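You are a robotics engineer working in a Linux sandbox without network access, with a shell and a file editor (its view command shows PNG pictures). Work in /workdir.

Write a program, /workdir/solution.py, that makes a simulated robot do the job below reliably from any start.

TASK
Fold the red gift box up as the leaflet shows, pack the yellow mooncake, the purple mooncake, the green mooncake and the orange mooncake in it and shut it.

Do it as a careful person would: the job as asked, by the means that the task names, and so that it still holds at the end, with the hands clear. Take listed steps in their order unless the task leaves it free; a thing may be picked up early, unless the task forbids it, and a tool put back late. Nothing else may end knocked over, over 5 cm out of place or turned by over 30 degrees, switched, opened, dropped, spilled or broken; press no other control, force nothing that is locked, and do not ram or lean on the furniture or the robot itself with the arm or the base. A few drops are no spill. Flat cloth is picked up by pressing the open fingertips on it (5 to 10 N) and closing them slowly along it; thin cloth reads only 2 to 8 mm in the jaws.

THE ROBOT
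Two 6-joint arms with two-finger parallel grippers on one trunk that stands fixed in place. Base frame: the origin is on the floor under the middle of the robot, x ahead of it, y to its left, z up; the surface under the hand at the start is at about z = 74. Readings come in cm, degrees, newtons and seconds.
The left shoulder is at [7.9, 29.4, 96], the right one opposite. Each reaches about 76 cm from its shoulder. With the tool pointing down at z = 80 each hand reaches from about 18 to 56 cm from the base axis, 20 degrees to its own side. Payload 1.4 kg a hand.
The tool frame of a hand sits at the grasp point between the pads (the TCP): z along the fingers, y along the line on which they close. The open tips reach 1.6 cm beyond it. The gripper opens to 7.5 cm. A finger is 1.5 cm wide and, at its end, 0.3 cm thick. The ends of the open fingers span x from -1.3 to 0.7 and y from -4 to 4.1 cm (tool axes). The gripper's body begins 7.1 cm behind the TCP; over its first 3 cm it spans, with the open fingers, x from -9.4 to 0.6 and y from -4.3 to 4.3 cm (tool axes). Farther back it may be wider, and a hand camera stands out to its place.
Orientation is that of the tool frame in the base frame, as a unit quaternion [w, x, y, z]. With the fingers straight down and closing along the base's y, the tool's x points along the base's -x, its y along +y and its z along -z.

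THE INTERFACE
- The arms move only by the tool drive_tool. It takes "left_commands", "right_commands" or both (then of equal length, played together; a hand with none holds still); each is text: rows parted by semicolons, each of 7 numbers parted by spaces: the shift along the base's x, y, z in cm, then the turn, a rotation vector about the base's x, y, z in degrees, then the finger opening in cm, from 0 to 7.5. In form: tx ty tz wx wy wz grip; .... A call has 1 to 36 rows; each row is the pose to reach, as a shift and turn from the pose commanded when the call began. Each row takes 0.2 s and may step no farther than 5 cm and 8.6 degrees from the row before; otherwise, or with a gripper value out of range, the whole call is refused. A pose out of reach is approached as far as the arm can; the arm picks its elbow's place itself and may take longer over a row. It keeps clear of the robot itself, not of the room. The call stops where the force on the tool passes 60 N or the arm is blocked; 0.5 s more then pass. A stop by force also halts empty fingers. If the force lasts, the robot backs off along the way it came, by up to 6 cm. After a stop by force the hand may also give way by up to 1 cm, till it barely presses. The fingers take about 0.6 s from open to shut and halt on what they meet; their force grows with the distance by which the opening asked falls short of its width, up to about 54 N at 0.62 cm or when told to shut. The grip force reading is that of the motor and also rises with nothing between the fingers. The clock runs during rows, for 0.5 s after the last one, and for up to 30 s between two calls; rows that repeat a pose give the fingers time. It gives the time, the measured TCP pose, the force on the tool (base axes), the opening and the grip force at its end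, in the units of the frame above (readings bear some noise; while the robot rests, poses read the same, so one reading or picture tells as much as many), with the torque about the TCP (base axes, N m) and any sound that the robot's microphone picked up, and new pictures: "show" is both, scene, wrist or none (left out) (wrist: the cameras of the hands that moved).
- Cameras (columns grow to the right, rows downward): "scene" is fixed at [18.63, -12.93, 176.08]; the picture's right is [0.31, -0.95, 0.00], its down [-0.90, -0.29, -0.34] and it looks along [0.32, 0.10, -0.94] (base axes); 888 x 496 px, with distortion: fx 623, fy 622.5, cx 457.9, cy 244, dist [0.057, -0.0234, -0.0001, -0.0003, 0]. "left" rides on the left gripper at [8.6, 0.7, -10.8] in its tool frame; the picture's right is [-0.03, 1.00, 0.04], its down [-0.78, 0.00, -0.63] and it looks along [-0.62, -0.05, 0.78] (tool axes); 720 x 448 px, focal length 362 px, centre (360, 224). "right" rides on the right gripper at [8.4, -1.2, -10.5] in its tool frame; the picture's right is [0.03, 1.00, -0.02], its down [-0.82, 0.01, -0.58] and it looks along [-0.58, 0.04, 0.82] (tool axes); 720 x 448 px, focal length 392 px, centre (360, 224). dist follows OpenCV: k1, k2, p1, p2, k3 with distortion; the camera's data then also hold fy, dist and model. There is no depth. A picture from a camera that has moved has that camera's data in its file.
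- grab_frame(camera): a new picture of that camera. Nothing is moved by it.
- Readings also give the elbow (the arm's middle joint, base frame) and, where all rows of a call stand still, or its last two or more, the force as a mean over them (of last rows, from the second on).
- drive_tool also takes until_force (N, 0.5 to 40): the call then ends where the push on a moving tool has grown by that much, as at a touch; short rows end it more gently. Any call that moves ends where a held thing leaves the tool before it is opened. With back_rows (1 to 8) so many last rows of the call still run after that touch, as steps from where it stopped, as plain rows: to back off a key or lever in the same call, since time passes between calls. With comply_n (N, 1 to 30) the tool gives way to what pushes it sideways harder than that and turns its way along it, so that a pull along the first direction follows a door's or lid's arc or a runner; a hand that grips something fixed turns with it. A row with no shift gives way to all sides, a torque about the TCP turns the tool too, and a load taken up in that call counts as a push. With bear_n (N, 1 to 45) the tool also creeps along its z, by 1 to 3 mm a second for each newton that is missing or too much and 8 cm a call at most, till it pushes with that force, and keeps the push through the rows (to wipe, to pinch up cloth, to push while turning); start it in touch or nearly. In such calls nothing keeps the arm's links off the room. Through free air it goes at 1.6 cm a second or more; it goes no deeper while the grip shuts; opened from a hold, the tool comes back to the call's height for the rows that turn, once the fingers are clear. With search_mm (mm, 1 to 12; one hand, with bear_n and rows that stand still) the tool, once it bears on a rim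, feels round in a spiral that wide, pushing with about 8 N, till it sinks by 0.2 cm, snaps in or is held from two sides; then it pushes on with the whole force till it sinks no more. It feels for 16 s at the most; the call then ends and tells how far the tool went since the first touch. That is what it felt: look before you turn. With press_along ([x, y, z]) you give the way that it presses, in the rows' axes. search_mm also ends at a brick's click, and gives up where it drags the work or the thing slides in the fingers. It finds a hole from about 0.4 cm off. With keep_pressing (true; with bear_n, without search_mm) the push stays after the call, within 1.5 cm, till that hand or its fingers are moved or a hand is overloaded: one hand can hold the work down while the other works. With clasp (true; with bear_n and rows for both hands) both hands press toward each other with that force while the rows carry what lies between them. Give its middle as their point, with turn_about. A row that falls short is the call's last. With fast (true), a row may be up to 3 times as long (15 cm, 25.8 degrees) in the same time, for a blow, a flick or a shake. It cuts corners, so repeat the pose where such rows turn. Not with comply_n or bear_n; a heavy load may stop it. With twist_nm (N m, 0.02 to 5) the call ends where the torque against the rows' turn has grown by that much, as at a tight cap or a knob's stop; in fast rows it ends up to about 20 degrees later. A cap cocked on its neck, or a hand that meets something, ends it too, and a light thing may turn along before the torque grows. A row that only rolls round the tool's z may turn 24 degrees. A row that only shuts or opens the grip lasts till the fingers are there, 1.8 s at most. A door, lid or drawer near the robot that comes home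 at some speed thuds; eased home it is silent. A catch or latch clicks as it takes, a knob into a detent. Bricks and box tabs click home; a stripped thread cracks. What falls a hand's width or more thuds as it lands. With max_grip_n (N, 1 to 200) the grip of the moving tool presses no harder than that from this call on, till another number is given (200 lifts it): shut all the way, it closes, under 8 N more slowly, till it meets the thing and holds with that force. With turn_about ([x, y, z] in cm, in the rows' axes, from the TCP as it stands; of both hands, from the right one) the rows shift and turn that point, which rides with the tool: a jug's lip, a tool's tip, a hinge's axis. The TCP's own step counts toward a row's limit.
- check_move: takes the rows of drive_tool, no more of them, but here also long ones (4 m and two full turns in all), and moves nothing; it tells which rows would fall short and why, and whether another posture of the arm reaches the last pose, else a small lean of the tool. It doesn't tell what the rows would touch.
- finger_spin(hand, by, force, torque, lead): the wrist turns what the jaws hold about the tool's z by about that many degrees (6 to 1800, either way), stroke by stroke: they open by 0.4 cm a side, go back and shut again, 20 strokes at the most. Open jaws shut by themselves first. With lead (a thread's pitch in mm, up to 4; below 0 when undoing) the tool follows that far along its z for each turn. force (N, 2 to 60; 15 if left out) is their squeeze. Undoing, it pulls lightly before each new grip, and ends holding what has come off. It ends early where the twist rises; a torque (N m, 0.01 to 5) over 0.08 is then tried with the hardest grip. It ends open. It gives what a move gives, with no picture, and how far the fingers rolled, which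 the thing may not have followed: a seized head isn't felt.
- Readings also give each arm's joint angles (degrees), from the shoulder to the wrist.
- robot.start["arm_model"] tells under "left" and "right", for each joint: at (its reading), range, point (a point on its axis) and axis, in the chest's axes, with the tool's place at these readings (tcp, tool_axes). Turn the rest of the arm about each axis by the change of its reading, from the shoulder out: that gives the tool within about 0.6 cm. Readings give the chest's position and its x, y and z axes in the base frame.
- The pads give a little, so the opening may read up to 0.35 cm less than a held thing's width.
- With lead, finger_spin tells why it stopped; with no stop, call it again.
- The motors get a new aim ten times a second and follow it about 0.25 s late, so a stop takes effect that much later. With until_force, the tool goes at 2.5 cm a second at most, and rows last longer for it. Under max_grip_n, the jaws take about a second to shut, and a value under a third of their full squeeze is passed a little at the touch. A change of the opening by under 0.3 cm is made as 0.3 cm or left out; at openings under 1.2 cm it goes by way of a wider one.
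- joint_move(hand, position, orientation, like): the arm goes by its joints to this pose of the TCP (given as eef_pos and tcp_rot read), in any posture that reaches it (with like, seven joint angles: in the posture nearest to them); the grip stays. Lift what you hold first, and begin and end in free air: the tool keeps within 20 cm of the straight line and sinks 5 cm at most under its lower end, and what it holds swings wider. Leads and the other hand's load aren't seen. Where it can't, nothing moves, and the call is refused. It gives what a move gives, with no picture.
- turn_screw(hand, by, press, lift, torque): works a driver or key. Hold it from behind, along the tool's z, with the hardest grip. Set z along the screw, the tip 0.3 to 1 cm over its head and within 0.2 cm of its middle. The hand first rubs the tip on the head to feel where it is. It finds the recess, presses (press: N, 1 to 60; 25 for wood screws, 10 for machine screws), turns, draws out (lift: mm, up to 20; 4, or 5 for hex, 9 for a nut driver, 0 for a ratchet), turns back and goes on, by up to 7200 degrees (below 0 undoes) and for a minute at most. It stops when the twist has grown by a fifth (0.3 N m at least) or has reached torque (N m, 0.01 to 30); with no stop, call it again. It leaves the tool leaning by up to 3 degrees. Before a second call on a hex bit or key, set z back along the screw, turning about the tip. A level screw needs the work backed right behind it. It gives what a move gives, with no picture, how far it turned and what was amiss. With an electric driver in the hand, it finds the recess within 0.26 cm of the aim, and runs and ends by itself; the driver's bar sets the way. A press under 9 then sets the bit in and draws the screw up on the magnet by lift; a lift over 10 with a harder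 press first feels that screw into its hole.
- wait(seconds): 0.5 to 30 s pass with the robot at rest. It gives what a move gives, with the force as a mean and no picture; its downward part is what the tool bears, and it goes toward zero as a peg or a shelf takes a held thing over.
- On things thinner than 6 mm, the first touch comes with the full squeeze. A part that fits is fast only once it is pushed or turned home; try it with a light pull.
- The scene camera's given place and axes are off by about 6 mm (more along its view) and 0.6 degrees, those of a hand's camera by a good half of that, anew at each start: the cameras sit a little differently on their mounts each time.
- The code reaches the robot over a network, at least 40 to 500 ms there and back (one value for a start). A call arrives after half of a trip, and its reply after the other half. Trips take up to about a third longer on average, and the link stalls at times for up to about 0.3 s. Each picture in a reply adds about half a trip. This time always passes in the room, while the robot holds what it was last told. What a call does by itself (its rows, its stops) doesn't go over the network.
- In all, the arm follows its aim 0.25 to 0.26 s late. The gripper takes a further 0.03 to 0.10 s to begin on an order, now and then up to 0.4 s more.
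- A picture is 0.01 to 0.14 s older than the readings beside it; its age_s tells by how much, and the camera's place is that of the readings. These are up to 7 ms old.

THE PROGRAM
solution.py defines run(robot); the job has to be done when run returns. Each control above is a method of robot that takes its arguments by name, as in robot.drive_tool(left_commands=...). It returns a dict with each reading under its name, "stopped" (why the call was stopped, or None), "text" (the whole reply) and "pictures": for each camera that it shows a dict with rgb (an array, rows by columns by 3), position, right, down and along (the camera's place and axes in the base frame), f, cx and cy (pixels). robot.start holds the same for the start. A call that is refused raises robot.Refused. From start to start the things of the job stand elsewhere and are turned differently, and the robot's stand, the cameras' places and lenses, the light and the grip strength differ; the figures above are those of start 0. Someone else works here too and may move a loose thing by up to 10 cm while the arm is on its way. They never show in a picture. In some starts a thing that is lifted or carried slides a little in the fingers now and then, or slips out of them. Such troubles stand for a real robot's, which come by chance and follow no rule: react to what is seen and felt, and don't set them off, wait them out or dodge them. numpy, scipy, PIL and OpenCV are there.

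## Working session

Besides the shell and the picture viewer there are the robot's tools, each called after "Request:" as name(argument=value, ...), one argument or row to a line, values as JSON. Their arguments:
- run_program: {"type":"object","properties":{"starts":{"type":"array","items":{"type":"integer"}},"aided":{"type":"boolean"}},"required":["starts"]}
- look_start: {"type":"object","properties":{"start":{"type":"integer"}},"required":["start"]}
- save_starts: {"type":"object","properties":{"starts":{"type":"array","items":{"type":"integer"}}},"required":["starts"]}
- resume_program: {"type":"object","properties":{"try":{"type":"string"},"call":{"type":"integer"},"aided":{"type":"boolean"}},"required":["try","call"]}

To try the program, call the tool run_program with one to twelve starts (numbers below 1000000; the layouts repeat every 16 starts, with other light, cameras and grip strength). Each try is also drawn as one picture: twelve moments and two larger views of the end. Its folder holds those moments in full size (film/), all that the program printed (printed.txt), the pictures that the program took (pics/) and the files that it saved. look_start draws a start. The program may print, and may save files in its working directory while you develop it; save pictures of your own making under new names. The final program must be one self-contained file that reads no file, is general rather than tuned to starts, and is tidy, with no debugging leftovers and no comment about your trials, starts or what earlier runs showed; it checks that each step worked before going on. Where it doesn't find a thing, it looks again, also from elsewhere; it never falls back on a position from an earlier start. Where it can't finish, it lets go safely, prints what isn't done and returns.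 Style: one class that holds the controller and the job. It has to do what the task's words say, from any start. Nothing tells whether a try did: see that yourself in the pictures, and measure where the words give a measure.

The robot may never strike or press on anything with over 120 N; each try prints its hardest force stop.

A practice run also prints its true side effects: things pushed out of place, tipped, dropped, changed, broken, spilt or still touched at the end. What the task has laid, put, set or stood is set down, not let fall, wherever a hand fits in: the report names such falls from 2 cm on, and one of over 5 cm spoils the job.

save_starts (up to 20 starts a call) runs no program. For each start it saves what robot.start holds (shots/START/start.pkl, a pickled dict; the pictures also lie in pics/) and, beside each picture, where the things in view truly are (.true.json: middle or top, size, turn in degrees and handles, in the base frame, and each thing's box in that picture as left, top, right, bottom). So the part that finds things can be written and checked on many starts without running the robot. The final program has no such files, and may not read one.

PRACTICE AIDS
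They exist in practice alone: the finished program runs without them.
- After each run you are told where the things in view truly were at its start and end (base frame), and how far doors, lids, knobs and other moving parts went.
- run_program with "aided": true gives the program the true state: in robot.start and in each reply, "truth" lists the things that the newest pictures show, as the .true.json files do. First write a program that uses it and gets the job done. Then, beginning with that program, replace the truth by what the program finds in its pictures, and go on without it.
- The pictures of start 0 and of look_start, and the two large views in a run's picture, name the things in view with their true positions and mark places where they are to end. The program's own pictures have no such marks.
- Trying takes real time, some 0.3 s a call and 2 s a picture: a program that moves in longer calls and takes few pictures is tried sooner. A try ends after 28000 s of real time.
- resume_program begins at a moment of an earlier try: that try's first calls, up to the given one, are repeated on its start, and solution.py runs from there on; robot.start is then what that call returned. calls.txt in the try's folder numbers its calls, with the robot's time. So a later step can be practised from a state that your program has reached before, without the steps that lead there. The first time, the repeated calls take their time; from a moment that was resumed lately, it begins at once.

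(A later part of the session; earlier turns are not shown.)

View /workdir/v/m.png

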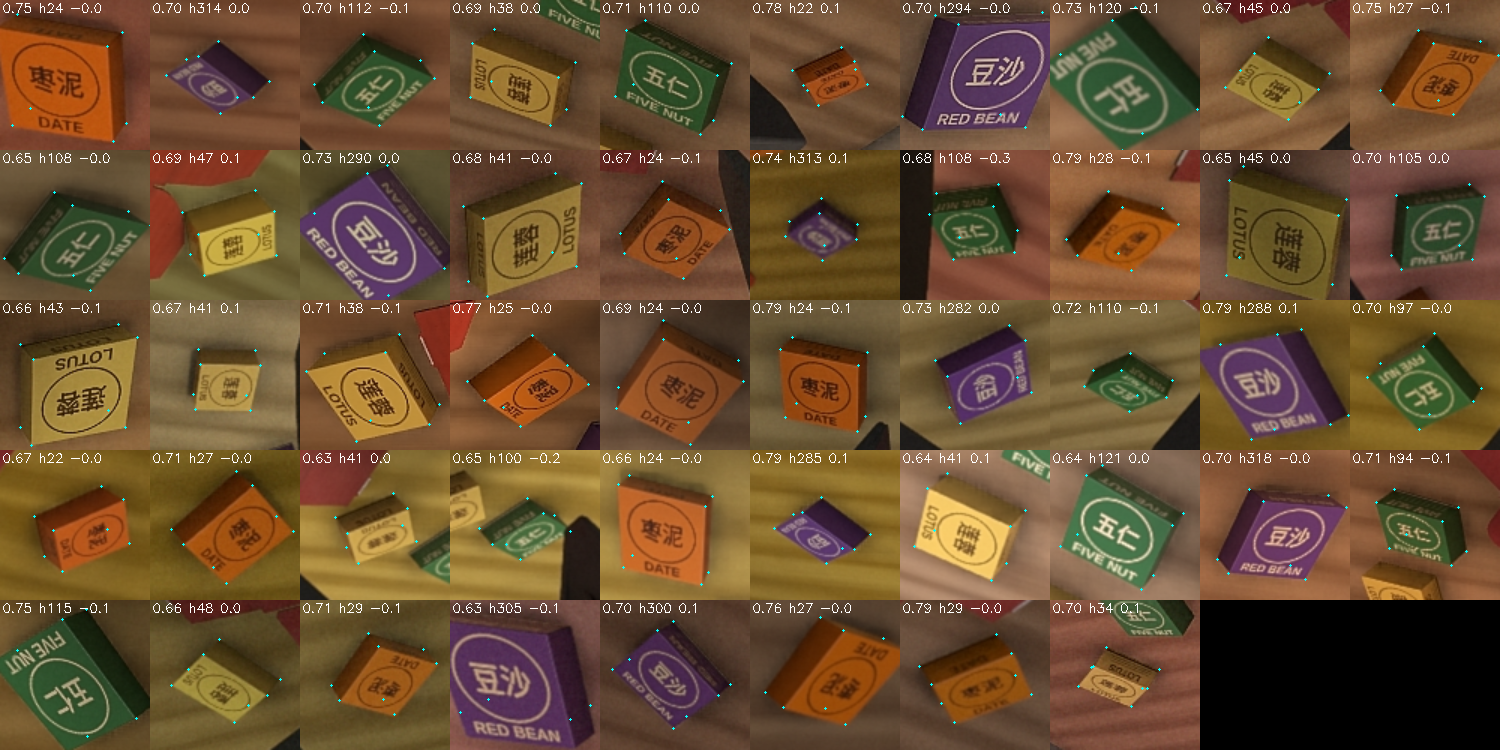

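```bash
cd /workdir && ls && wc -l src/*.py && cat st.sh go.sh lg.sh lg2.sh build.sh && cat t16.py
```

```text
__pycache__
build.sh
cal.pkl
col.py
dev.py
go.sh
job.py
lg.sh
lg2.sh
lib.py
mont.py
old_d_job.py
old_d_job2.py
pics
pnp.py
runs
shots
sim.py
solution.py
src
st.sh
start0
t1.py
t10.py
t11.py
t12.py
t13.py
t14.py
t15.py
t16.py
t2.py
t3.py
t4.py
t5.py
t6.py
t7.py
t8.py
t9.py
tr.py
v
vis.py
  303 src/a_head.py
  364 src/b_see.py
  201 src/c_move.py
  456 src/d_job.py
  196 src/e_cake.py
  131 src/f_main.py
 1651 total
S1="s.survey();s.make_room()";S2="s.fold_end_walls()";S3="s.fold_ears()";S4="s.fold_side_walls()";S5="s.pack_cakes()";S6="s.fold_lid_flaps()";S7="s.close_box()"
# usage: go.sh "step;step" [try call]
cd /workdir; sh build.sh; python3 -c "import job" || exit 1
R=None; [ -n "$2" ] && R="('$2',$3)"
cat > solution.py <<EOT
import sys; sys.path.insert(0,'/workdir')
from dev import *
def run(robot): Dev(robot).go("""$1""".split(';'),$R)
EOT
cd /workdir; n=$(ls runs | tail -1 | cut -c1-3); for d in runs/${n}_*; do echo "## $d"; sed -n "/${1:-==}/,\$p" $d/log.txt | grep -v -E "^\.|${2:-^$}"; done
# only lines with news
cd /workdir; sh lg.sh "$1" "$2" | grep -E "^##|==|EXC|!!|OBS|MEAS|--|=|\(" | sed -E 's/ from call.*//; s/ [0-9.]+s$//; s/ +/ /g' | cut -c1-${3:-140}
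cd /workdir; cat src/*.py > job.py
from job import *
import pickle,tr,glob
class R: pass
r=R();r.start=tr.start(0);s=GiftBoxJob(r);tiles=[]
for f in sorted(glob.glob('runs/070_start0/obs*.pkl')):
    d=pickle.load(open(f,'rb'));n=f[-7:-4]
    if int(n)>350: break
    s.__dict__.update({k:v for k,v in pickle.load(open('runs/070_start0/at%s.pkl'%n,'rb')).items() if k in('state','red_level')});s.reading=d['reading']
    for c,p in d['views']:
        if c=='scene': continue
        p=dict(p,rgb=cv2.imdecode(p['rgb'],1));v=s.view(c,p);pose=s.camera_pose(s.state,v)
        for k in(1,-1):
          for y0 in (9.3,22.9):
            g=np.stack(np.meshgrid(k*(y0+np.arange(-1.5,1.5,.02)),np.arange(-6.5,6.5,.02),indexing='ij'),-1)[...,::-1]
            P=np.concatenate([g,np.full(g.shape[:2]+(1,),.3)],-1)@turn(Z*s.state[3]).T+s.state[:3]
            px=project(p,pose,P);dist=np.linalg.norm(P[75,325]-pose[0])
            if sample(v.free,px).mean()>.97 and (y0<10 or int(n)<200): tiles.append((y0,dist,sample(p['rgb'],px)))
T=[[t[2].copy() for t in sorted([t for t in tiles if t[0]==y],key=lambda t:t[1])[:3]] for y in(9.3,22.9)]
for t in T[0]+T[1]:
    for y in range(0,150,25): t[y,:12]=255;t[y,-12:]=255
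cv2.imwrite('v/m.png',np.hstack([np.vstack(t) for t in T])[...,::-1])
```

```bash
cd /workdir && cat src/d_job.py
```

```text
    # ------------------------------------------------------------------------ handling

    def park(self, hand):
        self.travel(hand, Way((33, 34, 97), tool(0, 15), 7.5), WORLD)

    @staticmethod
    def gazing(axes, target, distance=30):
        """The waypoint from which the hand's camera has the target in clear view beside the open fingers."""
        return Way(target - axes @ (distance * np.array([-.42, 0, .9]) + (8.4, .8, -12.3)), axes, 7.5)

    def survey(self):
        """Finds the blank and learns, by looking at it from several sides, where the hands truly are."""
        views = [self.view(camera, picture) for camera, picture in self.robot.start['pictures'].items()]
        self.find_blank(views)
        self.observe(views=views)
        self.find_leaflet(views)
        self.park('right')
        seen = []
        for hand in SIDE:
            views = []
            for yaw, ahead, inward, distance in ((-10, 20, 25, 30), (-65, 25, 0, 30), (-30, 25, -15, 34), (15, 10, 25, 34)):
                self.travel(hand, self.gazing(tool(yaw - SIDE[hand] * self.state[3], ahead, inward), (5, 3, 0), distance))
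                views.append(self.view(hand))
                self.observe(views=views[-1:])
            self.find_fingertips(views)
            self.travel(hand, Way((38, 30, 99), tool(-25, 30), 7.5), WORLD)
            seen.append(self.view(hand))
            self.park(hand)
        seen.append(self.view('scene'))
        if self.observe(views=seen[-1:]) < .5:
            raise Unfinished('the blank is not to be seen')
        self.find_leaflet(seen)
        self.table_front = self.on_table(self.obstacles('left')[0].data)[:, 0].min() - 1

    def hold_down(self, hand, at, axes, grip=6, force=22):
        """Pins the card to the table with both fingertips."""
        spot = np.array([*at, CARD])
        self.travel(hand, Way(spot + 4 * Z, axes, grip))
        self.move(hand, Way(spot + Z), Way(spot), Way(), Way(push=-force * Z), speed=1)

    def hold_floor(self, hand):
        """Pins the box by its floor, on the hand's own side."""
        way = self.roomiest(hand, [Way(np.array([x, 5.5, CARD]), tool(yaw, ahead, inward), 4) for ahead in (28, 35, 20)
                                   for yaw in (-45, -20, -70, -90) for inward in (0, -12) for x in (0, -1.5, 1.5)], 3.5)
        self.hold_down(hand, way.at[:2], way.axes, way.grip, 28)

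    def slide_box(self, hand, goal):
        """Slides the box over the table to a place (x, y, heading) under both fingertips."""
        start, goal = self.state[:4].copy(), np.insert(goal, 2, self.state[2])
        way = Way(np.array([FLOOR_X - 1.2, 0, CARD]), tool(0, 20), 7.5)
        self.hold_down(hand, way.at[:2], way.axes, way.grip, 7)
        span = goal[:3] + turn(Z * goal[3]) @ way.at - start[:3] - turn(Z * start[3]) @ way.at
        push = 6 * span / np.linalg.norm(span) - 7 * Z
        places = np.linspace(start, goal, 3 + int(np.linalg.norm(span) / .8 + abs(goal[3] - start[3]) / 3))
        self.play(hand, [(self.solve(hand, way, place), way.grip, push) for place in places])
        at = self.tip(hand, place=goal)[0] - way.at
        self.state[:4] = goal + np.r_[(self.frame(hand, goal)[1] @ at)[:2], 0, 0]
        self.aim[hand] = self.motors(hand)
        self.let_up(hand)
        self.expect(slide=2)
        self.observe(hand, 'scene')

    def let_up(self, hand, height=4):
        self.move(hand, Way(push=0 * Z), Way(self.tip(hand)[0] + height * Z))
        self.idle.add(hand)

    def lever(self, hand, panel, spot, length, axes, bias=0):
        """Bends a flat flap up: one finger pins the card at the crease, the other's pad lifts the edge."""
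        span = min(7.5, length + 1.6)
        edge = np.array([spot[0], spot[1] + length, 0])

        def tilted(angle, about, reach, **more):
            return Way(about + turn(X * (angle + bias)) @ Y * reach, turn(X * (angle + bias)) @ axes, **more)

        self.park(OTHER[hand])
        beside = tilted(-4.5, edge + .9 * Y, -span / 2, grip=span)
        self.travel(hand, beside._replace(at=beside.at + 4 * Z))
        self.move(hand, Way(beside.at + Z), speed=1)
        self.settle(hand)
        self.move(hand, Way(beside.at - .15 * Z), Way(), Way(push=-2 * Z), Way(beside.at + (0, -1.2, -.15), push=-2 * (Y + Z)), speed=.4)
        edge[1] = self.tip(hand)[0][1] + span / 2
        self.move(hand, tilted(-4, edge, -span / 2, push=-5 * Z), Way(push=-26 * Z))
        for step in range(1, 5):
            span -= .31
            rows = self.rows(hand, [tilted(step - 4.4, edge, -span / 2)] * 3)
            self.play(hand, rows + [(rows[-1][0], span, rows[-1][2])] * 3, max_grip_n=10)
        span = self.width(hand)
        rows = self.rows(hand, [tilted(angle, edge - span * Y + CARD * Z, span / 2) for angle in np.r_[0:4:.5, 5:48:9j]])
        self.play(hand, [(motors, self.grip[hand], push) for motors, _, push in rows])
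        self.dwell(3)
        self.play(hand, [(self.aim[hand], span, -2 * Z)] * 2)
        self.move(hand, Way(self.tip(hand)[0] + Z, grip=7.5, push=0 * Z), Way(self.tip(hand)[0] + 5 * Z))
        self.expect({panel: 18})
        self.inspect(hand, panel)

    def inspect(self, hand, *panels):
        """Looks at these panels, from further sides too while their creases stay in doubt."""
        spin, shift = self.posed(hand, panels[0], {})
        target = spin[:, :2] @ (PANELS[panels[0]].outline.mean(0) * (1, SIDE[hand])) + shift
        obstacles = self.obstacles(hand)
        ways = [self.gazing(tool(yaw, ahead, inward), target, 31) for ahead in (15, 0, 30, 45)
                for yaw, inward in ((-60, 0), (-20, 20), (-95, 0))]
        for way in sorted(ways, key=lambda way: -min(0, round(self.room(hand, way, obstacles) - 1)))[:3]:
            self.travel(hand, way)
            if self.observe(hand, 'scene') > .6 and all(self.doubt[CREASE[name], CREASE[name]] < 16 for name in panels):
                break
        self.idle.add(hand)

    def squeeze(self, hand, force, opening=0):
        self.play(hand, [(self.aim[hand], opening, self.push[hand])] * 5, max_grip_n=force)

    def dwell(self, seconds=5):
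        """Gives a bent crease the time to set."""
        self.take(self.robot.wait(seconds=seconds))

    def posed(self, hand, panel, angles):
        """The turn and the shift of a panel at these crease angles, in the terms of the hand's waypoints."""
        state = np.r_[WORLD, self.state[4:20]]
        for name, value in angles.items():
            state[CREASE[name]] = value
        mirror = np.array([1, SIDE[hand], 1])
        spin, shift = (part[NAMES.index(panel)] for part in panel_frames(state))
        return mirror[:, None] * spin * mirror, shift * mirror

    def hooked(self, hand, panel, edge, angles, axes, force=0, gap=0, grip=2.5):
        """The waypoint at which the pad of the hindmost finger bears a panel's edge, and later its tip the face."""
        spin, shift = self.posed(hand, panel, angles)
        out = np.cross(Z, PANELS[panel].axis) * (1, SIDE[hand], 1)
        spoke, face = spin @ out, spin[:, 2]
        on_pad = spoke @ out > -axes[:, 2] @ out
        forward = -np.sign(axes[:, 1] @ out) * axes[:, 1]
        pad = np.cross(forward, np.cross(out, Z)) if on_pad else spoke
        depth = np.interp(spoke @ out, (.25, .7), (1.2, 2))
        at = spin @ (*edge, 0) + shift - depth * pad - (gap + .1) * face + forward * grip / 2
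        return Way(at, axes, grip, (force * face - 2 * (spoke[2] < .6) * spoke) * (gap <= 0))

    def against(self, hand, panel, spot, angle, axes, depth=0, gap=0, others=()):
        """The waypoint at which the shut fingers hold a panel at an angle from its outside.

        They touch it near `spot` of the flat blank, `depth` above their tips."""
        state = np.r_[WORLD, self.state[4:20]]
        for name, value in {**dict(others), panel: angle}.items():
            state[CREASE[name]] = value
        index, (_, pivot, hinge, outline) = NAMES.index(panel), PANELS[panel]
        mirror = np.array([1, SIDE[hand], 1])
        spin, shift = (part[index] for part in panel_frames(state))
        spin, spot = mirror[:, None] * spin, np.array([*spot, 0]) * mirror
        edges = FINGER_EDGES @ axes.T @ spin
        level = edges[FINGER_EDGES[:, 2] == -depth]
        weights = np.exp(5 * level[:, 2])
        tip = spot - weights @ level / weights.sum()
        edges += tip
        over = (BOUNDS[index, :, :2] @ edges[:, :2].T < BOUNDS[index, :, 2:]).all(0)
        tip[2] -= edges[over, 2].max(initial=0) + gap
        strain = max(0, angle - max(self.angle(panel), set_after(angle))) * (gap <= 0)
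        force = SPRING * np.ptp(outline @ hinge[:2]) * strain / np.cross(hinge, spot - pivot)[2]
        return Way(spin @ tip + shift * mirror, axes, 0, force * spin[:, 2])

    @staticmethod
    def spread(way, grip):
        """The waypoint with the jaws open and the inner finger where the shut ones were."""
        return way._replace(at=way.at + way.axes[:, 1] * grip / 2, grip=grip)

    @staticmethod
    def on_wing(lid, wing, out, grip, wall=None):
        """The waypoint with the jaws astride a wing, for these slopes of the lid, the wing and the back wall."""
        wall = lid if wall is None else wall
        rise, face = turn(-Y * lid)[:, ::2].T
        spoke, across = cos(wing) * Y + sin(wing) * face, sin(wing) * Y - cos(wing) * face
        along = -cos(12) * spoke + sin(12) * rise
        at = ((FLOOR_X, LID_Y, CARD / 2) + turn(-Y * wall) @ X * WALL + 6.5 * rise + out * spoke
              - across * (grip - CARD) / 2)
        return Way(at, np.array([np.cross(across, along), across, along]).T, grip, face * wall / 30)

    def lift_back_wall(self, hand):
        """Lifts the lid, and the back wall with it, by one of its wings."""
        helper, wing = OTHER[hand], hand + ' lid wing'
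        self.lever(hand, wing, (20, LID_Y), WING, tool(0, 28))
        under = self.on_wing(0, 37, 0, 4.5)
        self.travel(hand, under._replace(at=under.at + 7.5 * Y + 3 * Z))
        self.hold_down(helper, (1, 2), tool(-45, 28))
        self.move(hand, Way(under.at + 7 * Y + .4 * Z), Way(under.at + 4.5 * Y + .4 * Z),
                  self.on_wing(0, 37, 3.5, 4.5), self.on_wing(0, 40, 1.8, 3), self.on_wing(0, 42, 1.8, CARD), speed=.7)
        self.squeeze(hand, 25)
        for part in np.linspace(0, 1, 13)[1:].reshape(3, 4):
            self.move(hand, *(self.on_wing(78 * t, 42, 1.8, 0, 95 * t) for t in part), speed=1)
        self.dwell()
        self.move(hand, Way(grip=3, push=0 * Z), self.on_wing(50, 35, 2.5, 3)._replace(push=0 * Z), Way(self.on_wing(50, 30, 8, 3).at))
        self.expect({wing: 20, 'back wall': 42, 'lid': 0})
        self.observe(hand, helper, 'scene')
        self.let_up(helper)

    def push_back_wall(self, hand, angle=112):
        """Reaches in behind the half-raised back wall and folds it beyond upright."""
        helper, start = OTHER[hand], self.angle('back wall')

        def behind(angle, gap=0):
            way = self.against(hand, 'back wall', (11.6, 7), angle, tool(0, 0, 60), gap=gap)
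            return self.spread(way, 3 * (angle < 85 and not gap))

        entry = np.array([14, 8, 2.1]) if start < 45 else behind(start, 1.5).at
        self.hold_down(helper, (-3.5, 3), tool(-10, 36), 6)
        self.travel(hand, Way(entry + (0, 10, 3), behind(0).axes, 3))
        self.move(hand, Way(entry + 8 * Y), Way(entry))
        self.move(hand, *map(behind, np.linspace(max(50, start), angle, 12)), speed=.7)
        self.dwell(8)
        self.move(hand, *(behind(a, .3) for a in np.linspace(angle, set_after(angle) - 10, 8)))
        self.move(hand, Way(self.tip(hand)[0] + (1, 11, 2)))
        self.expect({'back wall': set_after(angle), 'lid': 0})
        self.inspect(hand, 'back wall')
        self.let_up(helper)

    def push_front_wall(self, hand):
        """Takes the edge of the front wall on a finger's pad and folds the wall over."""
        helper, axes, pressing = OTHER[hand], tool(-90, 22, -30), tool(-90, 27, -5)

        def behind(angle, gap=0):
            force = min(angle / 17, 4.3)
            return self.hooked(hand, 'front wall', (-FLOOR_X - WALL, 3.5), {'front wall': angle}, axes, force, gap, 6 - min(angle, 60) / 60)

        def on_lid(drop):
            spin, shift = self.posed(helper, 'lid', {'back wall': self.angle('back wall') - drop})
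            return Way(spin @ (15.5, 5, CARD + .2) + shift, tool(-70, 27, -12), 0)

        under = self.spread(Way(np.array([-FLOOR_X - WALL, 3.5, .8]), axes), 6)
        self.travel(hand, Way(under.at + (-1.2, 0, 3), axes, 6))
        self.move(hand, Way(under.at - 1.2 * X), speed=.7)
        self.settle(hand)
        self.travel(helper, on_lid(-15))
        self.move(helper, on_lid(0), on_lid(13), speed=.5)
        self.move(hand, Way(under.at + 2.2 * X), speed=.7)
        self.move(helper, on_lid(0), on_lid(-20), speed=.5)
        self.hold_down(helper, (3.8, 7), pressing, 3.5, 30)
        self.expect({'front wall': 20}, spread=5)
        self.observe(hand, helper, 'scene')
        self.follow(hand, map(behind, np.linspace(max(20, self.angle('front wall')), 137, 16)))
        self.move(hand, behind(150)._replace(push=(12, 0, -33)))
        self.dwell(8)
        self.move(hand, *(behind(angle, .5) for angle in range(140, 70, -15)))
        self.move(hand, Way((-FLOOR_X - 2, 3.5, WALL - 1.5), tool(-90, 22), 7), Way((-FLOOR_X - 4.2, 3.5, WALL - 1.5)), speed=.7)
        self.move(hand, Way(self.tip(hand)[0] + (1, 0, 4)))
        self.expect({'front wall': 85, 'left front ear': -40, 'right front ear': -40})
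        self.observe(hand, helper, 'scene')
        self.let_up(helper)

    def fold_ear(self, hand, wall, angle=150):
        """Turns an ear of a standing wall in, and so far beyond that it stays along the floor's edge."""
        ear, end, start = f'{hand} {wall} ear', END[wall], -48 * (wall == 'front')

        def behind(angle, gap=0):
            axes = tool(np.clip((angle - 35) / 2, 0, 50), 0, 55) if end > 0 else tool(-85, 48, np.interp(angle, (50, 140), (-22, 15)))
            spot = 9.4 if end > 0 else -np.interp(angle, (0, 70), (8.1, 9.6))
            return self.against(hand, ear, (spot, EAR_Y + 4.2), angle, axes, 0, gap)

        first = behind(start, 1.2)
        self.travel(hand, first._replace(at=first.at + (0, 5, 3)))
        self.move(hand, Way(first.at + (end, 5, 0)), first)
        self.follow(hand, map(behind, np.arange(angle, start + 10, -14)[::-1]))
        self.dwell()
        self.move(hand, *(behind(a, .3) for a in np.linspace(angle - 10, 60, 6)))
        self.move(hand, Way(self.tip(hand)[0] + (0, 2, 4)))
        self.expect({ear: set_after(angle)})
        self.inspect(hand, ear)

    def astride_ear(self, hand, wall, fold=90, grip=0):
        ear = hand + ' back ear'
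        spin, shift = self.posed(hand, ear, {'back wall': wall, ear: fold})
        return Way(spin @ (9.5, EAR_Y + 3.5, CARD / 2) + shift, tool(0, wall - 44), grip)

    def hold_ear(self, hand):
        """Pinches the back wall's folded ear, the handle by which the wall is righted and the box held."""
        way = self.astride_ear(hand, self.angle('back wall'), self.angle(hand + ' back ear'), 3)
        self.travel(hand, way._replace(at=way.at - 5.5 * way.axes[:, 2]))
        self.move(hand, way, speed=1)
        self.settle(hand)
        self.squeeze(hand, 50)
        self.lower_ear(hand, 72)
        self.inspect(OTHER[hand], OTHER[hand] + ' outer wall')

    def lower_ear(self, hand, wall):
        """Turns the back wall to an angle by the ear that the hand holds."""
        (at, axes), hinge, start = self.tip(hand), PANELS['back wall'].pivot, self.angle('back wall')
        for angle in np.linspace(start, wall, 3)[1:]:
            spin = turn(Y * (start - angle))
            self.move(hand, Way(hinge + spin @ (at - hinge), spin @ axes, 0, (30 - angle) / 7 * Z), speed=.5)
        self.expect({'back wall': wall, hand + ' back ear': 90}, 1, 5)

    def true_wall(self, hand, wall):
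        """Pushes a wall that has sunk back until its ears stand on the floor."""
        panel, end = wall + ' wall', END[wall]

        def behind(angle, gap=0):
            way = self.against(hand, panel, (end * 11.4, 6), angle, tool(0, 0, 60) if end > 0 else tool(-90, 22, -25), gap=gap)
            return way._replace(push=-1.2 * end * X * (gap == 0))

        first = behind(self.angle(panel), 1.2)
        clear = first._replace(at=first.at + ((0, 10, 3) if end > 0 else 4 * Z))
        self.travel(hand, clear)
        self.move(hand, first)
        self.follow(hand, map(behind, (86, 91, 95)))
        self.move(hand, first, clear)
        self.expect({panel: 90}, spread=5)

    def raise_side(self, hand):
        """Stands a side wall up by the edge of its inner half."""
        chain = [f'{hand} {name}' for name in SIDE_WALL]
        start = [self.angle(name) for name in chain]

        def lifted(angle, gap=0):
            angles = dict(zip(chain, np.maximum(start, (angle, angle / 6, 20 * (angle > 5)))))
            return self.hooked(hand, chain[2], (-1, FLOOR_Y + FLAP), angles, tool(0, 22, 32), angle / 90, gap, 4)

        first = lifted(0)
        first.at[2] = max(first.at[2], 1.3)
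        self.travel(hand, Way(first.at + (0, 2.2, 3), first.axes, first.grip))
        self.move(hand, Way(first.at + 2.2 * Y), speed=.7)
        self.settle(hand)
        self.move(hand, first, Way(), Way(), *map(lifted, range(10, 91, 10)), speed=.7)
        self.dwell()
        self.move(hand, *(lifted(angle, .6) for angle in range(80, 39, -10)))
        self.move(hand, Way(self.tip(hand)[0] + (0, 2, 4)))
        self.expect(dict(zip(chain, (55, 5, 12))))
        self.observe(hand, OTHER[hand], 'scene')

    def roll_side(self, hand):
        """Rolls a side wall's inner half over the ears with one finger while the other holds the outer half."""
        chain = [f'{hand} {name}' for name in SIDE_WALL]
        start = [self.angle(name) for name in chain]

        def rolled(outer, bend, lean, gap=0):
            top = max(bend / 3, bend - 90)
            spin, shift = self.posed(hand, chain[2], dict(zip(chain, (outer, top, bend - top))))
            at = spin @ (np.interp(bend, (30, 110), (.5, 2.8)), FLOOR_Y + FLAP - 1.5, -.2 - gap) + shift
            return self.spread(Way(at, tool(0, 45, lean), push=-3 * Z * (bend > 100)), (10.1 - at[1]) / cos(lean) if bend > 95 else 6)

        first = rolled(start[0], start[1] + start[2], 40, 1.5)
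        self.travel(hand, first._replace(at=first.at + (0, 2, 2)))
        self.move(hand, first)
        self.settle(hand)
        self.move(hand, rolled(55, 15, 40), rolled(60, 20, 40), rolled(70, 25, 40), rolled(82, 28, 40), rolled(86, 50, 40), speed=.7)
        for bend, lean in ((70, 36), (90, 30), (110, 24), (135, 18), (155, 10), (170, 0)):
            self.move(hand, rolled(88, bend, lean), speed=.5, max_grip_n=10)
            if bend == 110 and hand == self.first:
                self.lower_ear(OTHER[hand], 91)
        self.squeeze(hand, 10)
        self.squeeze(hand, 40)

    def seat_tabs(self, hand):
        """Presses the rolled wall down with the palm while the jaws line its tabs up with the slots."""
        def pressing(force):
            axes = tool(0, 48 + .45 * force)
            return Way((-3.6, 9.3, WALL + CARD) - axes @ HEEL, axes, push=-force * Z)

        self.clicks = 0
        for force in (18, 20, 22, 23, 24, 24, 24):
            self.squeeze(hand, 7)
            self.move(hand, pressing(force), speed=.5)
            self.squeeze(hand, 45)
            self.squeeze(hand, 4)
            self.dwell(3)
            if self.clicks > 1:
                break
        self.dwell(3)
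        self.move(hand, pressing(0), Way(grip=3.5), Way(), Way())
        self.dwell(2)
        self.squeeze(hand, 2)
        self.dwell(2)
        return self.width(hand) < 1.3

    def let_go(self, hand, grip, away):
        self.move(hand, Way(push=0 * Z), Way(grip=grip), Way(), Way(self.tip(hand)[0] + away))
        self.idle.add(hand)

    def hold_wall(self, hand):
        """Pins the finished tray by its side wall, in front of the wing."""
        way = Way(np.array([-1.5, EAR_Y, 3.9]), tool(0, 46), 3)
        self.travel(hand, way._replace(at=way.at + (-2, 0, 4.5)))
        self.move(hand, way, speed=1)
        self.settle(hand)
        self.squeeze(hand, 50)
        self.move(hand, Way(push=-16 * Z))

    def twist(self, hand, flap):
        """Pinches a flap of the upright lid and turns it over."""
        spot, most = ((RIDGE + 2.2, 6.2), 116) if flap == 'tuck flap' else ((FLOOR_X + WALL + 4.5, LID_Y + 2.8), 104)

        def pinching(angle, grip=0, away=0):
            spin, shift = self.posed(hand, flap, {flap: angle})
            return Way(spin @ (np.array([*spot, CARD / 2]) + away * Y) + shift, spin @ turn(Y * 90) @ tool(-90, 72), grip)

        start, rest = self.angle(flap), set_after(most)
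        self.travel(hand, pinching(start, 4, 6))
        self.move(hand, pinching(start, 4), speed=1)
        self.settle(hand)
        self.squeeze(hand, 50)
        self.move(hand, *map(pinching, np.linspace(start, most, 9)), speed=.7)
        self.dwell()
        self.move(hand, *map(pinching, np.linspace(most, rest, 4)), Way(grip=3), Way(), pinching(rest, 3, 6))
        self.expect({flap: rest})

    def fold_wing(self, hand):
        """Turns a wing round onto the lid and presses it flat there, so that it springs back only to upright."""
        wing = hand + ' lid wing'
        if self.angle(wing) < 60:
            self.twist(hand, wing)
        spin, shift = self.posed(hand, 'lid', {})
        crease = spin @ (FLOOR_X + WALL + 4.8, LID_Y, 0) + shift

        def sweeping(before, beside, grip, push=(0, 0)):
            return self.spread(Way(crease + (-before, beside, 0), tool(-90, 71), push=-np.array([*push, 0])), grip)

        self.travel(hand, sweeping(3.3, 6.5, 5.2))
        self.move(hand, sweeping(3.3, 3, 5.2))
        self.follow(hand, [sweeping(3.7, 1, 5.2, (.8, 2.5)), sweeping(3.7, 0, 5.2, (.2, 3)),
                           sweeping(3.5, -1.3, 4.6, (0, 3)), sweeping(2.7, -2.4, 3, (0, 3))])
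        self.move(hand, sweeping(1.2, -3.1, 1.3, (0, 1.5)), speed=.6, max_grip_n=15)
        self.squeeze(hand, 50)
        self.dwell(10)
        self.move(hand, sweeping(3, -2.5, 4), sweeping(3.7, 0, 5), sweeping(3.7, 6, 5))
        self.expect({wing: 100})
        self.inspect(hand, wing)

    def shut_lid(self, hand):
        """One hand rides the ridge of lid and tuck down while the other steers the tuck in behind the front wall."""
        helper, tuck = OTHER[hand], self.angle('tuck flap')

        def riding(lid, force=0, gap=0):
            spin, shift = self.posed(hand, 'lid', {'lid': lid})
            slope = lid + self.angle('back wall') - 90
            fore, aft = np.tan(np.radians(np.minimum([slope + tuck - 90, 90 - slope], 80)))
            behind = np.clip(4.5 * fore / (fore + aft), .8, 2.4)
            drop = min((4.5 - behind) * fore, behind * aft)
            return Way(spin @ (RIDGE, 4.5, 0) + shift + (behind - 2.25, 0, gap + .3 - drop),
                       tool(-90, np.interp(lid, (0, 50, 90), (55, 38, 30))), 4.5, force * spin[:, 2])

        def steering(x, force=0):
            return Way(np.array([x, 4, WALL + .9]), tool(-90, 36, -19), 0, force * X)

        start = self.angle('lid')
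        self.travel(hand, riding(start, 0, 3))
        self.move(hand, riding(start, 0, 1))
        self.move(hand, *(riding(lid, 1) for lid in np.linspace(start, 53, 8)), speed=.6)
        self.travel(helper, steering(-13))
        self.expect({'lid': 53}, spread=5)
        self.observe(hand, helper, 'scene')
        self.move(hand, riding(53, 3))
        self.follow(helper, (steering(x, force) for x, force in ((-10, .5), (-8.5, 3.5), (-7.5, 4), (-6.5, 4), (-5.6, 4), (-5.5, 4))))
        self.follow(hand, (riding(lid, 3.5) for lid in (58, 64, 70, 76)))
        self.move(helper, steering(-11))
        self.follow(hand, (riding(lid, 3.5) for lid in (82, 88)))
        self.move(hand, riding(92, 20))
        self.dwell(10)
        self.let_up(hand)
        self.idle.add(helper)
        self.expect({'lid': 89, 'tuck flap': 91})
        self.inspect(hand, 'lid')
```

```bash
cd /workdir && cat src/a_head.py
```

```text
"""Folds a roll-end gift box from its flat blank, packs four mooncakes and shuts the lid.

Lengths are in cm and angles in degrees.  The box frame has its origin on the table under the
middle of the box floor, X toward the lid and Y to the left.  Hand poses are those of the point
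between the fingertips.  They are written for the left hand and mirrored for the right one.
"""
import re
from collections import namedtuple

import cv2
import numpy as np
from scipy.spatial import cKDTree
from scipy.spatial.distance import cdist
from scipy.spatial.transform import Rotation

X, Y, Z = np.eye(3)
SIDE = {'left': 1, 'right': -1}
OTHER = {'left': 'right', 'right': 'left'}
CAKE_HUES = {'yellow': 47, 'purple': 280, 'green': 135, 'orange': 26}
CAKE_HEIGHT = 2.4
CAKE_GRIP = 4       # N; well under what dents a cake
SLOPES = (22, 42)   # of the fingers, to pass the front wall and the open lid with a cake
LEAFLET_HALF, LEAFLET_LENGTH, LEAFLET_LEAN = 21, 29.7, 27

# A waypoint; what is left out stays as it was.  `push` is the force that the fingertips exert.
Way = namedtuple('Way', 'at axes grip push', defaults=(None,) * 4)


def turn(vector):
    """Rotation matrix of a rotation vector."""
    return cv2.Rodrigues(np.radians(np.asarray(vector, float)))[0]


def turn_of(matrix):
    """Rotation vector of a rotation matrix."""
    return Rotation.from_matrix(matrix).as_rotvec(degrees=True)


def sin(angle):
    return np.sin(np.radians(angle))


def cos(angle):
    return np.cos(np.radians(angle))


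def bearing(x, y):
    return np.degrees(np.arctan2(y, x))


def wrap(angle, period=360):
    return (angle + period / 2) % period - period / 2


def tool(yaw=0, ahead=0, inward=0):
    """Tool axes: fingers down, tipped away from the camera, tipped to the right, then yawed."""
    return turn(Z * yaw) @ turn(-X * inward) @ turn(-Y * ahead) @ DOWN


def beads(start, end, radii, count):
    """A row of spheres, each as x, y, z, radius."""
    return np.c_[np.linspace(start, end, count), np.linspace(*radii, count)]


# ---------------------------------------------------------------------------- the arm

DOWN = np.diag([-1., 1, -1])
UPPER_ARM, FOREARM, WRIST_LINK = 26.4, np.array([24.5, 0, 6]), 7.4
WRIST_TO_TIP, TCP_TO_TIP = np.array([4.4, 0, 18.23]), 1.6
LOWEST = np.array([-146, -86, -72, -176, -86, -115.])
HIGHEST = np.array([146, 116, 83, -3, 86, 115.])
STIFFNESS = np.array([80, 80, 80, 10, 10, 10.])        # N m per radian

FINGER = np.vstack([beads([.3, .2, -.25], [-.6, 1.2, -6.6], (.25, 1.2), 8),
                    beads([-.4, .2, -.25], [-5, 1, -5.4], (.25, 1), 8),
                    beads([-1.2, .5, -2.6], [-2.8, 1.2, -6.6], (.5, 1.2), 3),
                    beads([-4.6, 1.1, -6.9], [-8.3, 1.1, -6.9], (1.1, 1.1), 3)])
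FINGER_EDGES = np.array([[x, k * (.35 + .28 * up), -up] for up in np.arange(0, 6.1, .25)
                         for x in (.55, -.65 - up) for k in (1, -1)])
PALM = np.vstack([beads([x, -3.2, -9], [x, 3.2, -9], (1.2, 1.2), 4) for x in (-.6, -3.1, -5.7, -8.2)]
                 + [beads([-4.4, 0, -12.1], [-4.4, 0, -19.6], (3, 3), 4),
                    beads([0, .3, -13.3], [7, .9, -13.3], (.8, .8), 5), [[9, 1, -13.3, 2]]])
HEEL = np.array([.6, 0, -8.7])                         # the palm's edge on the camera's side
WRIST = np.array([[8, 0, -7.4, 3.4], [6, 0, -7.4, 3.4], [3, 0, -3, 3], [0, -1, 0, 3.6], [0, 1, 0, 3.6]])
LOWER_LINK = beads([3, 0, 6], [22, 0, 6], (3.3, 3), 7)
UPPER_LINK = beads([0, 0, 10], [0, 0, UPPER_ARM], (4.2, 4.5), 5)
TRUNK = np.array([[-9, -42.7, 77.5], [16.6, 42.7, 85.8]])


def shoulder(hand):
    return np.array([6, 30 * SIDE[hand], 96.])


def links(hand, joints):
    """Origin and axes of the upper arm, the forearm, the wrist and the fingertips."""
    swing = turn(Z * joints[0])
    upper, fore, wrist = (swing @ turn(Y * pitch) for pitch in np.cumsum(joints[1:4]))
    axes = wrist @ turn(X * joints[4]) @ turn(Z * joints[5]) @ DOWN
    root = shoulder(hand) + 2 * swing[:, 0]
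    elbow = root + UPPER_ARM * upper[:, 2]
    knuckle = elbow + fore @ FOREARM
    tip = knuckle - WRIST_LINK * wrist[:, 2] + axes @ WRIST_TO_TIP
    return (root, upper), (elbow, fore), (knuckle, wrist), (tip, axes)


def jacobian(hand, joints):
    """Motion of the fingertips (shift, then turn) per radian of each joint."""
    (root, upper), (elbow, _), (knuckle, wrist), (tip, axes) = links(hand, joints)
    centre = tip - axes @ WRIST_TO_TIP
    about = np.array([Z, upper[:, 1], upper[:, 1], upper[:, 1], wrist[:, 0], -axes[:, 2]])
    arms = tip - np.array([shoulder(hand), root, elbow, knuckle, centre, centre])
    return np.c_[np.cross(about, arms), about].T


def solve_arm(hand, tip, axes, offsets=0):
    """Motor angles for a fingertip pose; at the joints' limits the place counts more than the axes."""
    centre = tip - axes @ WRIST_TO_TIP - shoulder(hand)
    swing = bearing(*centre[:2])
    m = turn(-Z * swing) @ axes @ DOWN
    pitch = bearing(m[2, 2], m[0, 2])
    out = np.hypot(*centre[:2]) - 2 + WRIST_LINK * sin(pitch)
    up = centre[2] + WRIST_LINK * cos(pitch)
    fore = np.linalg.norm(FOREARM)
    bend = (out ** 2 + up ** 2 - UPPER_ARM ** 2 - fore ** 2) / (2 * UPPER_ARM * fore)
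    bend = np.degrees(np.arccos(np.clip(bend, -1, 1)))
    lift = bearing(up, out) - bearing(UPPER_ARM + fore * cos(bend), fore * sin(bend))
    elbow = bend - 90 + bearing(FOREARM[0], FOREARM[2])
    exact = np.array([swing, lift, elbow, pitch - lift - elbow,
                      -bearing(np.hypot(*m[1, :2]), m[1, 2]), bearing(m[1, 1], m[1, 0])]) - offsets
    joints = np.clip(exact, LOWEST, HIGHEST)
    if (joints == exact).all():
        return joints
    weight = np.array([1, 1, 1, 3, 3, 3.])
    for _ in range(15):
        at, has = links(hand, joints + offsets)[3]
        miss = np.r_[tip - at, cv2.Rodrigues(axes @ has.T)[0][:, 0]] * weight
        slope = jacobian(hand, joints + offsets) * weight[:, None]
        for _ in range(3):
            step = np.degrees(np.linalg.solve(slope.T @ slope + .3 * np.eye(6), slope.T @ miss))
            slope[:, ((joints <= LOWEST) & (step < 0)) | ((joints >= HIGHEST) & (step > 0))] = 0
        joints = np.clip(joints + step / max(1, np.abs(step).max() / 15), LOWEST, HIGHEST)
        if np.abs(step).max() < .05:
            break
    return joints


# ---------------------------------------------------------------------------- the blank

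CARD = .3
FLOOR_X, FLOOR_Y, WALL = 6.4, 9.8, 6.3
EAR_Y, EAR, WALL_TOP, FLAP = 9.5, 6., .7, 13.1
LID_Y, LID, WING, TUCK = 8.76, 12.5, 5.35, 5.8
RIDGE = FLOOR_X + WALL + LID
SPRING = .022       # N cm for each cm of a crease and each degree beyond its angle of rest
Panel = namedtuple('Panel', 'parent pivot axis outline')


def set_after(angle):
    """The angle to which a crease springs back after it has been held at this one."""
    return .62 * (angle - 10)


def cut_blank():
    """The panels as they lie flat, each hinged to its parent."""
    panels = {}

    def add(name, parent, pivot, away, outline):
        panels[name] = Panel(parent, np.array([*pivot, CARD / 2]), np.cross(away, Z), np.array(outline))

    def both(half):
        return half + [(x, -y) for x, y in reversed(half)]

    top, end = FLOOR_X + WALL, FLOOR_X + WALL + LID
    add('floor', None, (0, 0), X, both([(-FLOOR_X, FLOOR_Y), (FLOOR_X, FLOOR_Y)]))
    for wall, e in (('front', -1), ('back', 1)):
        add(wall + ' wall', 'floor', (e * FLOOR_X, 0), e * X, both([(e * FLOOR_X, EAR_Y), (e * top, EAR_Y)]))
    add('lid', 'back wall', (top, 0), X, both([(top, LID_Y), (end, LID_Y)]))
    corner = [(end + TUCK - 2.8 + 2.8 * sin(a), 5.45 + 2.8 * cos(a)) for a in (0, 30, 60, 90)]
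    add('tuck flap', 'lid', (end, 0), X, both([(end, 8.25)] + corner))
    ear = np.array([(6.7, EAR_Y), (6.7, EAR_Y + EAR), (10.8, EAR_Y + EAR), (12.2, 13.2), (12.4, EAR_Y)])
    wing = np.array([(13, LID_Y), (13.2, 9.7), (13.9, 10.9), (15.2, 12.3),
                     (18.1, LID_Y + WING), (22.6, LID_Y + WING), (24.6, LID_Y)])
    creases = FLOOR_Y + np.array([0, WALL, WALL + WALL_TOP, FLAP])
    strips = (('outer wall', FLOOR_X, FLOOR_X), ('wall top', 6.05, 6.05), ('inner wall', 6.05, 5.8))
    for side, k in SIDE.items():
        for wall, e in (('front', -1), ('back', 1)):
            add(f'{side} {wall} ear', wall + ' wall', (0, k * EAR_Y), k * Y, ear * (e, k))
        add(side + ' lid wing', 'lid', (0, k * LID_Y), k * Y, wing * (1, k))
        parent = 'floor'
        for (name, a, b), near, far in zip(strips, k * creases, k * creases[1:]):
            add(f'{side} {name}', parent, (0, near), k * Y, [(-a, near), (-b, far), (b, far), (a, near)])
            parent = f'{side} {name}'
    return panels


def trace_rims(panels):
    """Each panel's bounding lines, and points on its rim: panel, x, y, outward normal, is it a cut."""
    bounds = np.tile([0, 0, 1.], (len(panels), 10, 1))
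    points = []
    for i, panel in enumerate(panels.values()):
        for j, (a, b) in enumerate(zip(panel.outline, np.roll(panel.outline, -1, 0))):
            length = np.linalg.norm(b - a)
            normal = (b - a)[::-1] * (1, -1) / length
            normal *= np.sign(normal @ (a - panel.outline.mean(0)))
            bounds[i, j] = *normal, normal @ a
            count = max(1, int(length / .7))
            points += [(i, *(a + (b - a) * (n + .5) / count), *normal) for n in range(count)]
    points = np.array(points)
    points = points[(points[:, 1] > -12) | (np.abs(points[:, 2]) > 1.3)]       # not at the thumb notch
    beyond = points[:, 1:3] + .1 * points[:, 3:]
    joined = (bounds[..., :2] @ beyond.T < bounds[..., 2:]).all(1).any(0)
    return bounds, np.c_[points, ~joined]


def dot_faces(bounds, rim):
    """Points all over the panels: the panel of each, and its place on the flat blank."""
    grid = np.mgrid[-13:32:1.2, -24:24:1.2].reshape(2, -1)
    panel, spot = np.nonzero((bounds[..., :2] @ grid < bounds[..., 2:]).all(1))
    return np.r_[panel, rim[:, 0].astype(int)], np.r_[grid.T[spot], rim[:, 1:3]]


PANELS = cut_blank()
NAMES = list(PANELS)
BOUNDS, RIM = trace_rims(PANELS)
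FACES = dot_faces(BOUNDS, RIM)


def carried_by(name):
    """The panel and those on which it hangs."""
    return [name] + carried_by(PANELS[name].parent) if name else []


HANGS_ON = np.array([[other in carried_by(name) for other in NAMES[1:]] for name in NAMES])

# ---------------------------------------------------------------------------- what is estimated
# One vector holds the box (x, y, z, heading), its crease angles, and the errors of the arms
# (base shift and turn, joint offsets, tool turn), of the cameras' mounts and of the newest pictures.

CREASE = {name: 3 + i for i, name in enumerate(NAMES) if i}
ARM = {'left': slice(20, 35), 'right': slice(35, 50)}
MOUNT = {'left': slice(50, 56), 'right': slice(56, 62), 'scene': slice(62, 68)}
JITTER = {'left': slice(68, 74), 'right': slice(74, 80), 'scene': slice(80, 86)}
ARM_SPREAD = [.55] * 3 + [.6] * 3 + [.3, .4, .4, 2, 2, 2] + [.2] * 3
MOUNT_SPREAD = [.35] * 3 + [.3] * 3
JITTER_SPREAD = [.08] * 3 + [.15] * 3
FIRST_SPREAD = np.array([3, 3, 1.5, 5] + [.1] * 16 + ARM_SPREAD * 2 + MOUNT_SPREAD * 2
                        + [.7, .7, 1.2, .7, .7, .7] + JITTER_SPREAD * 3)


def panel_frames(state):
    """For each panel, the turn and the shift that take it from the flat blank to its place."""
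    turns, shifts = [turn(Z * state[3])], [state[:3]]
    for name in NAMES[1:]:
        panel = PANELS[name]
        parent = NAMES.index(panel.parent)
        fold = turn(panel.axis * state[CREASE[name]])
        turns.append(turns[parent] @ fold)
        shifts.append(shifts[parent] + turns[parent] @ (panel.pivot - fold @ panel.pivot))
    return np.array(turns), np.array(shifts)


def true_links(state, hand, motors):
    """The arm's links where they truly are at these motor angles."""
    error = state[ARM[hand]]
    base, foot = turn(error[3:6]), shoulder(hand)
    frames = [(foot + error[:3] + base @ (at - foot), base @ axes)
              for at, axes in links(hand, motors + error[6:12])]
    return frames[:3] + [(frames[3][0], frames[3][1] @ turn(error[12:]))]


def on_leaflet(pose, spots):
    """Points of the leaflet, given across (-1 to 1) and up its face (0 to 1)."""
    x, y, z, heading = pose
    side, up = (spots * np.array([LEAFLET_HALF, LEAFLET_LENGTH])).T
    back = up * sin(LEAFLET_LEAN)
    return np.stack([x + back * cos(heading) - side * sin(heading), y + back * sin(heading) + side * cos(heading),
                     z + up * cos(LEAFLET_LEAN)], -1)


def project(picture, pose, points):
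    """Pixels at which a camera with this pose sees the points."""
    seen = (points - pose[0]) @ pose[1]
    flat = seen[..., :2] / np.maximum(seen[..., 2:], .5)
    if 'dist' in picture:
        r = np.minimum((flat ** 2).sum(-1, keepdims=True), 2.5)
        k1, k2, _, _, k3 = picture['dist']
        flat = flat * (1 + r * (k1 + r * (k2 + r * k3)))
    return flat * (picture['f'], picture.get('fy', picture['f'])) + (picture['cx'], picture['cy'])


def sample(image, pixels):
    return cv2.remap(image, pixels.astype(np.float32), None, cv2.INTER_LINEAR)


def redness(rgb):
    smooth = cv2.GaussianBlur(rgb.astype(np.float32), (0, 0), .6)
    return (smooth[..., 0] - smooth[..., 1]) / (smooth[..., 0] + smooth[..., 1] + 12)


WORLD = np.zeros(4)
SIDE_WALL = ('outer wall', 'wall top', 'inner wall')
END = {'front': -1, 'back': 1}
LOOSE = 6       # a crease angle in more doubt than this is searched for over its whole range
```

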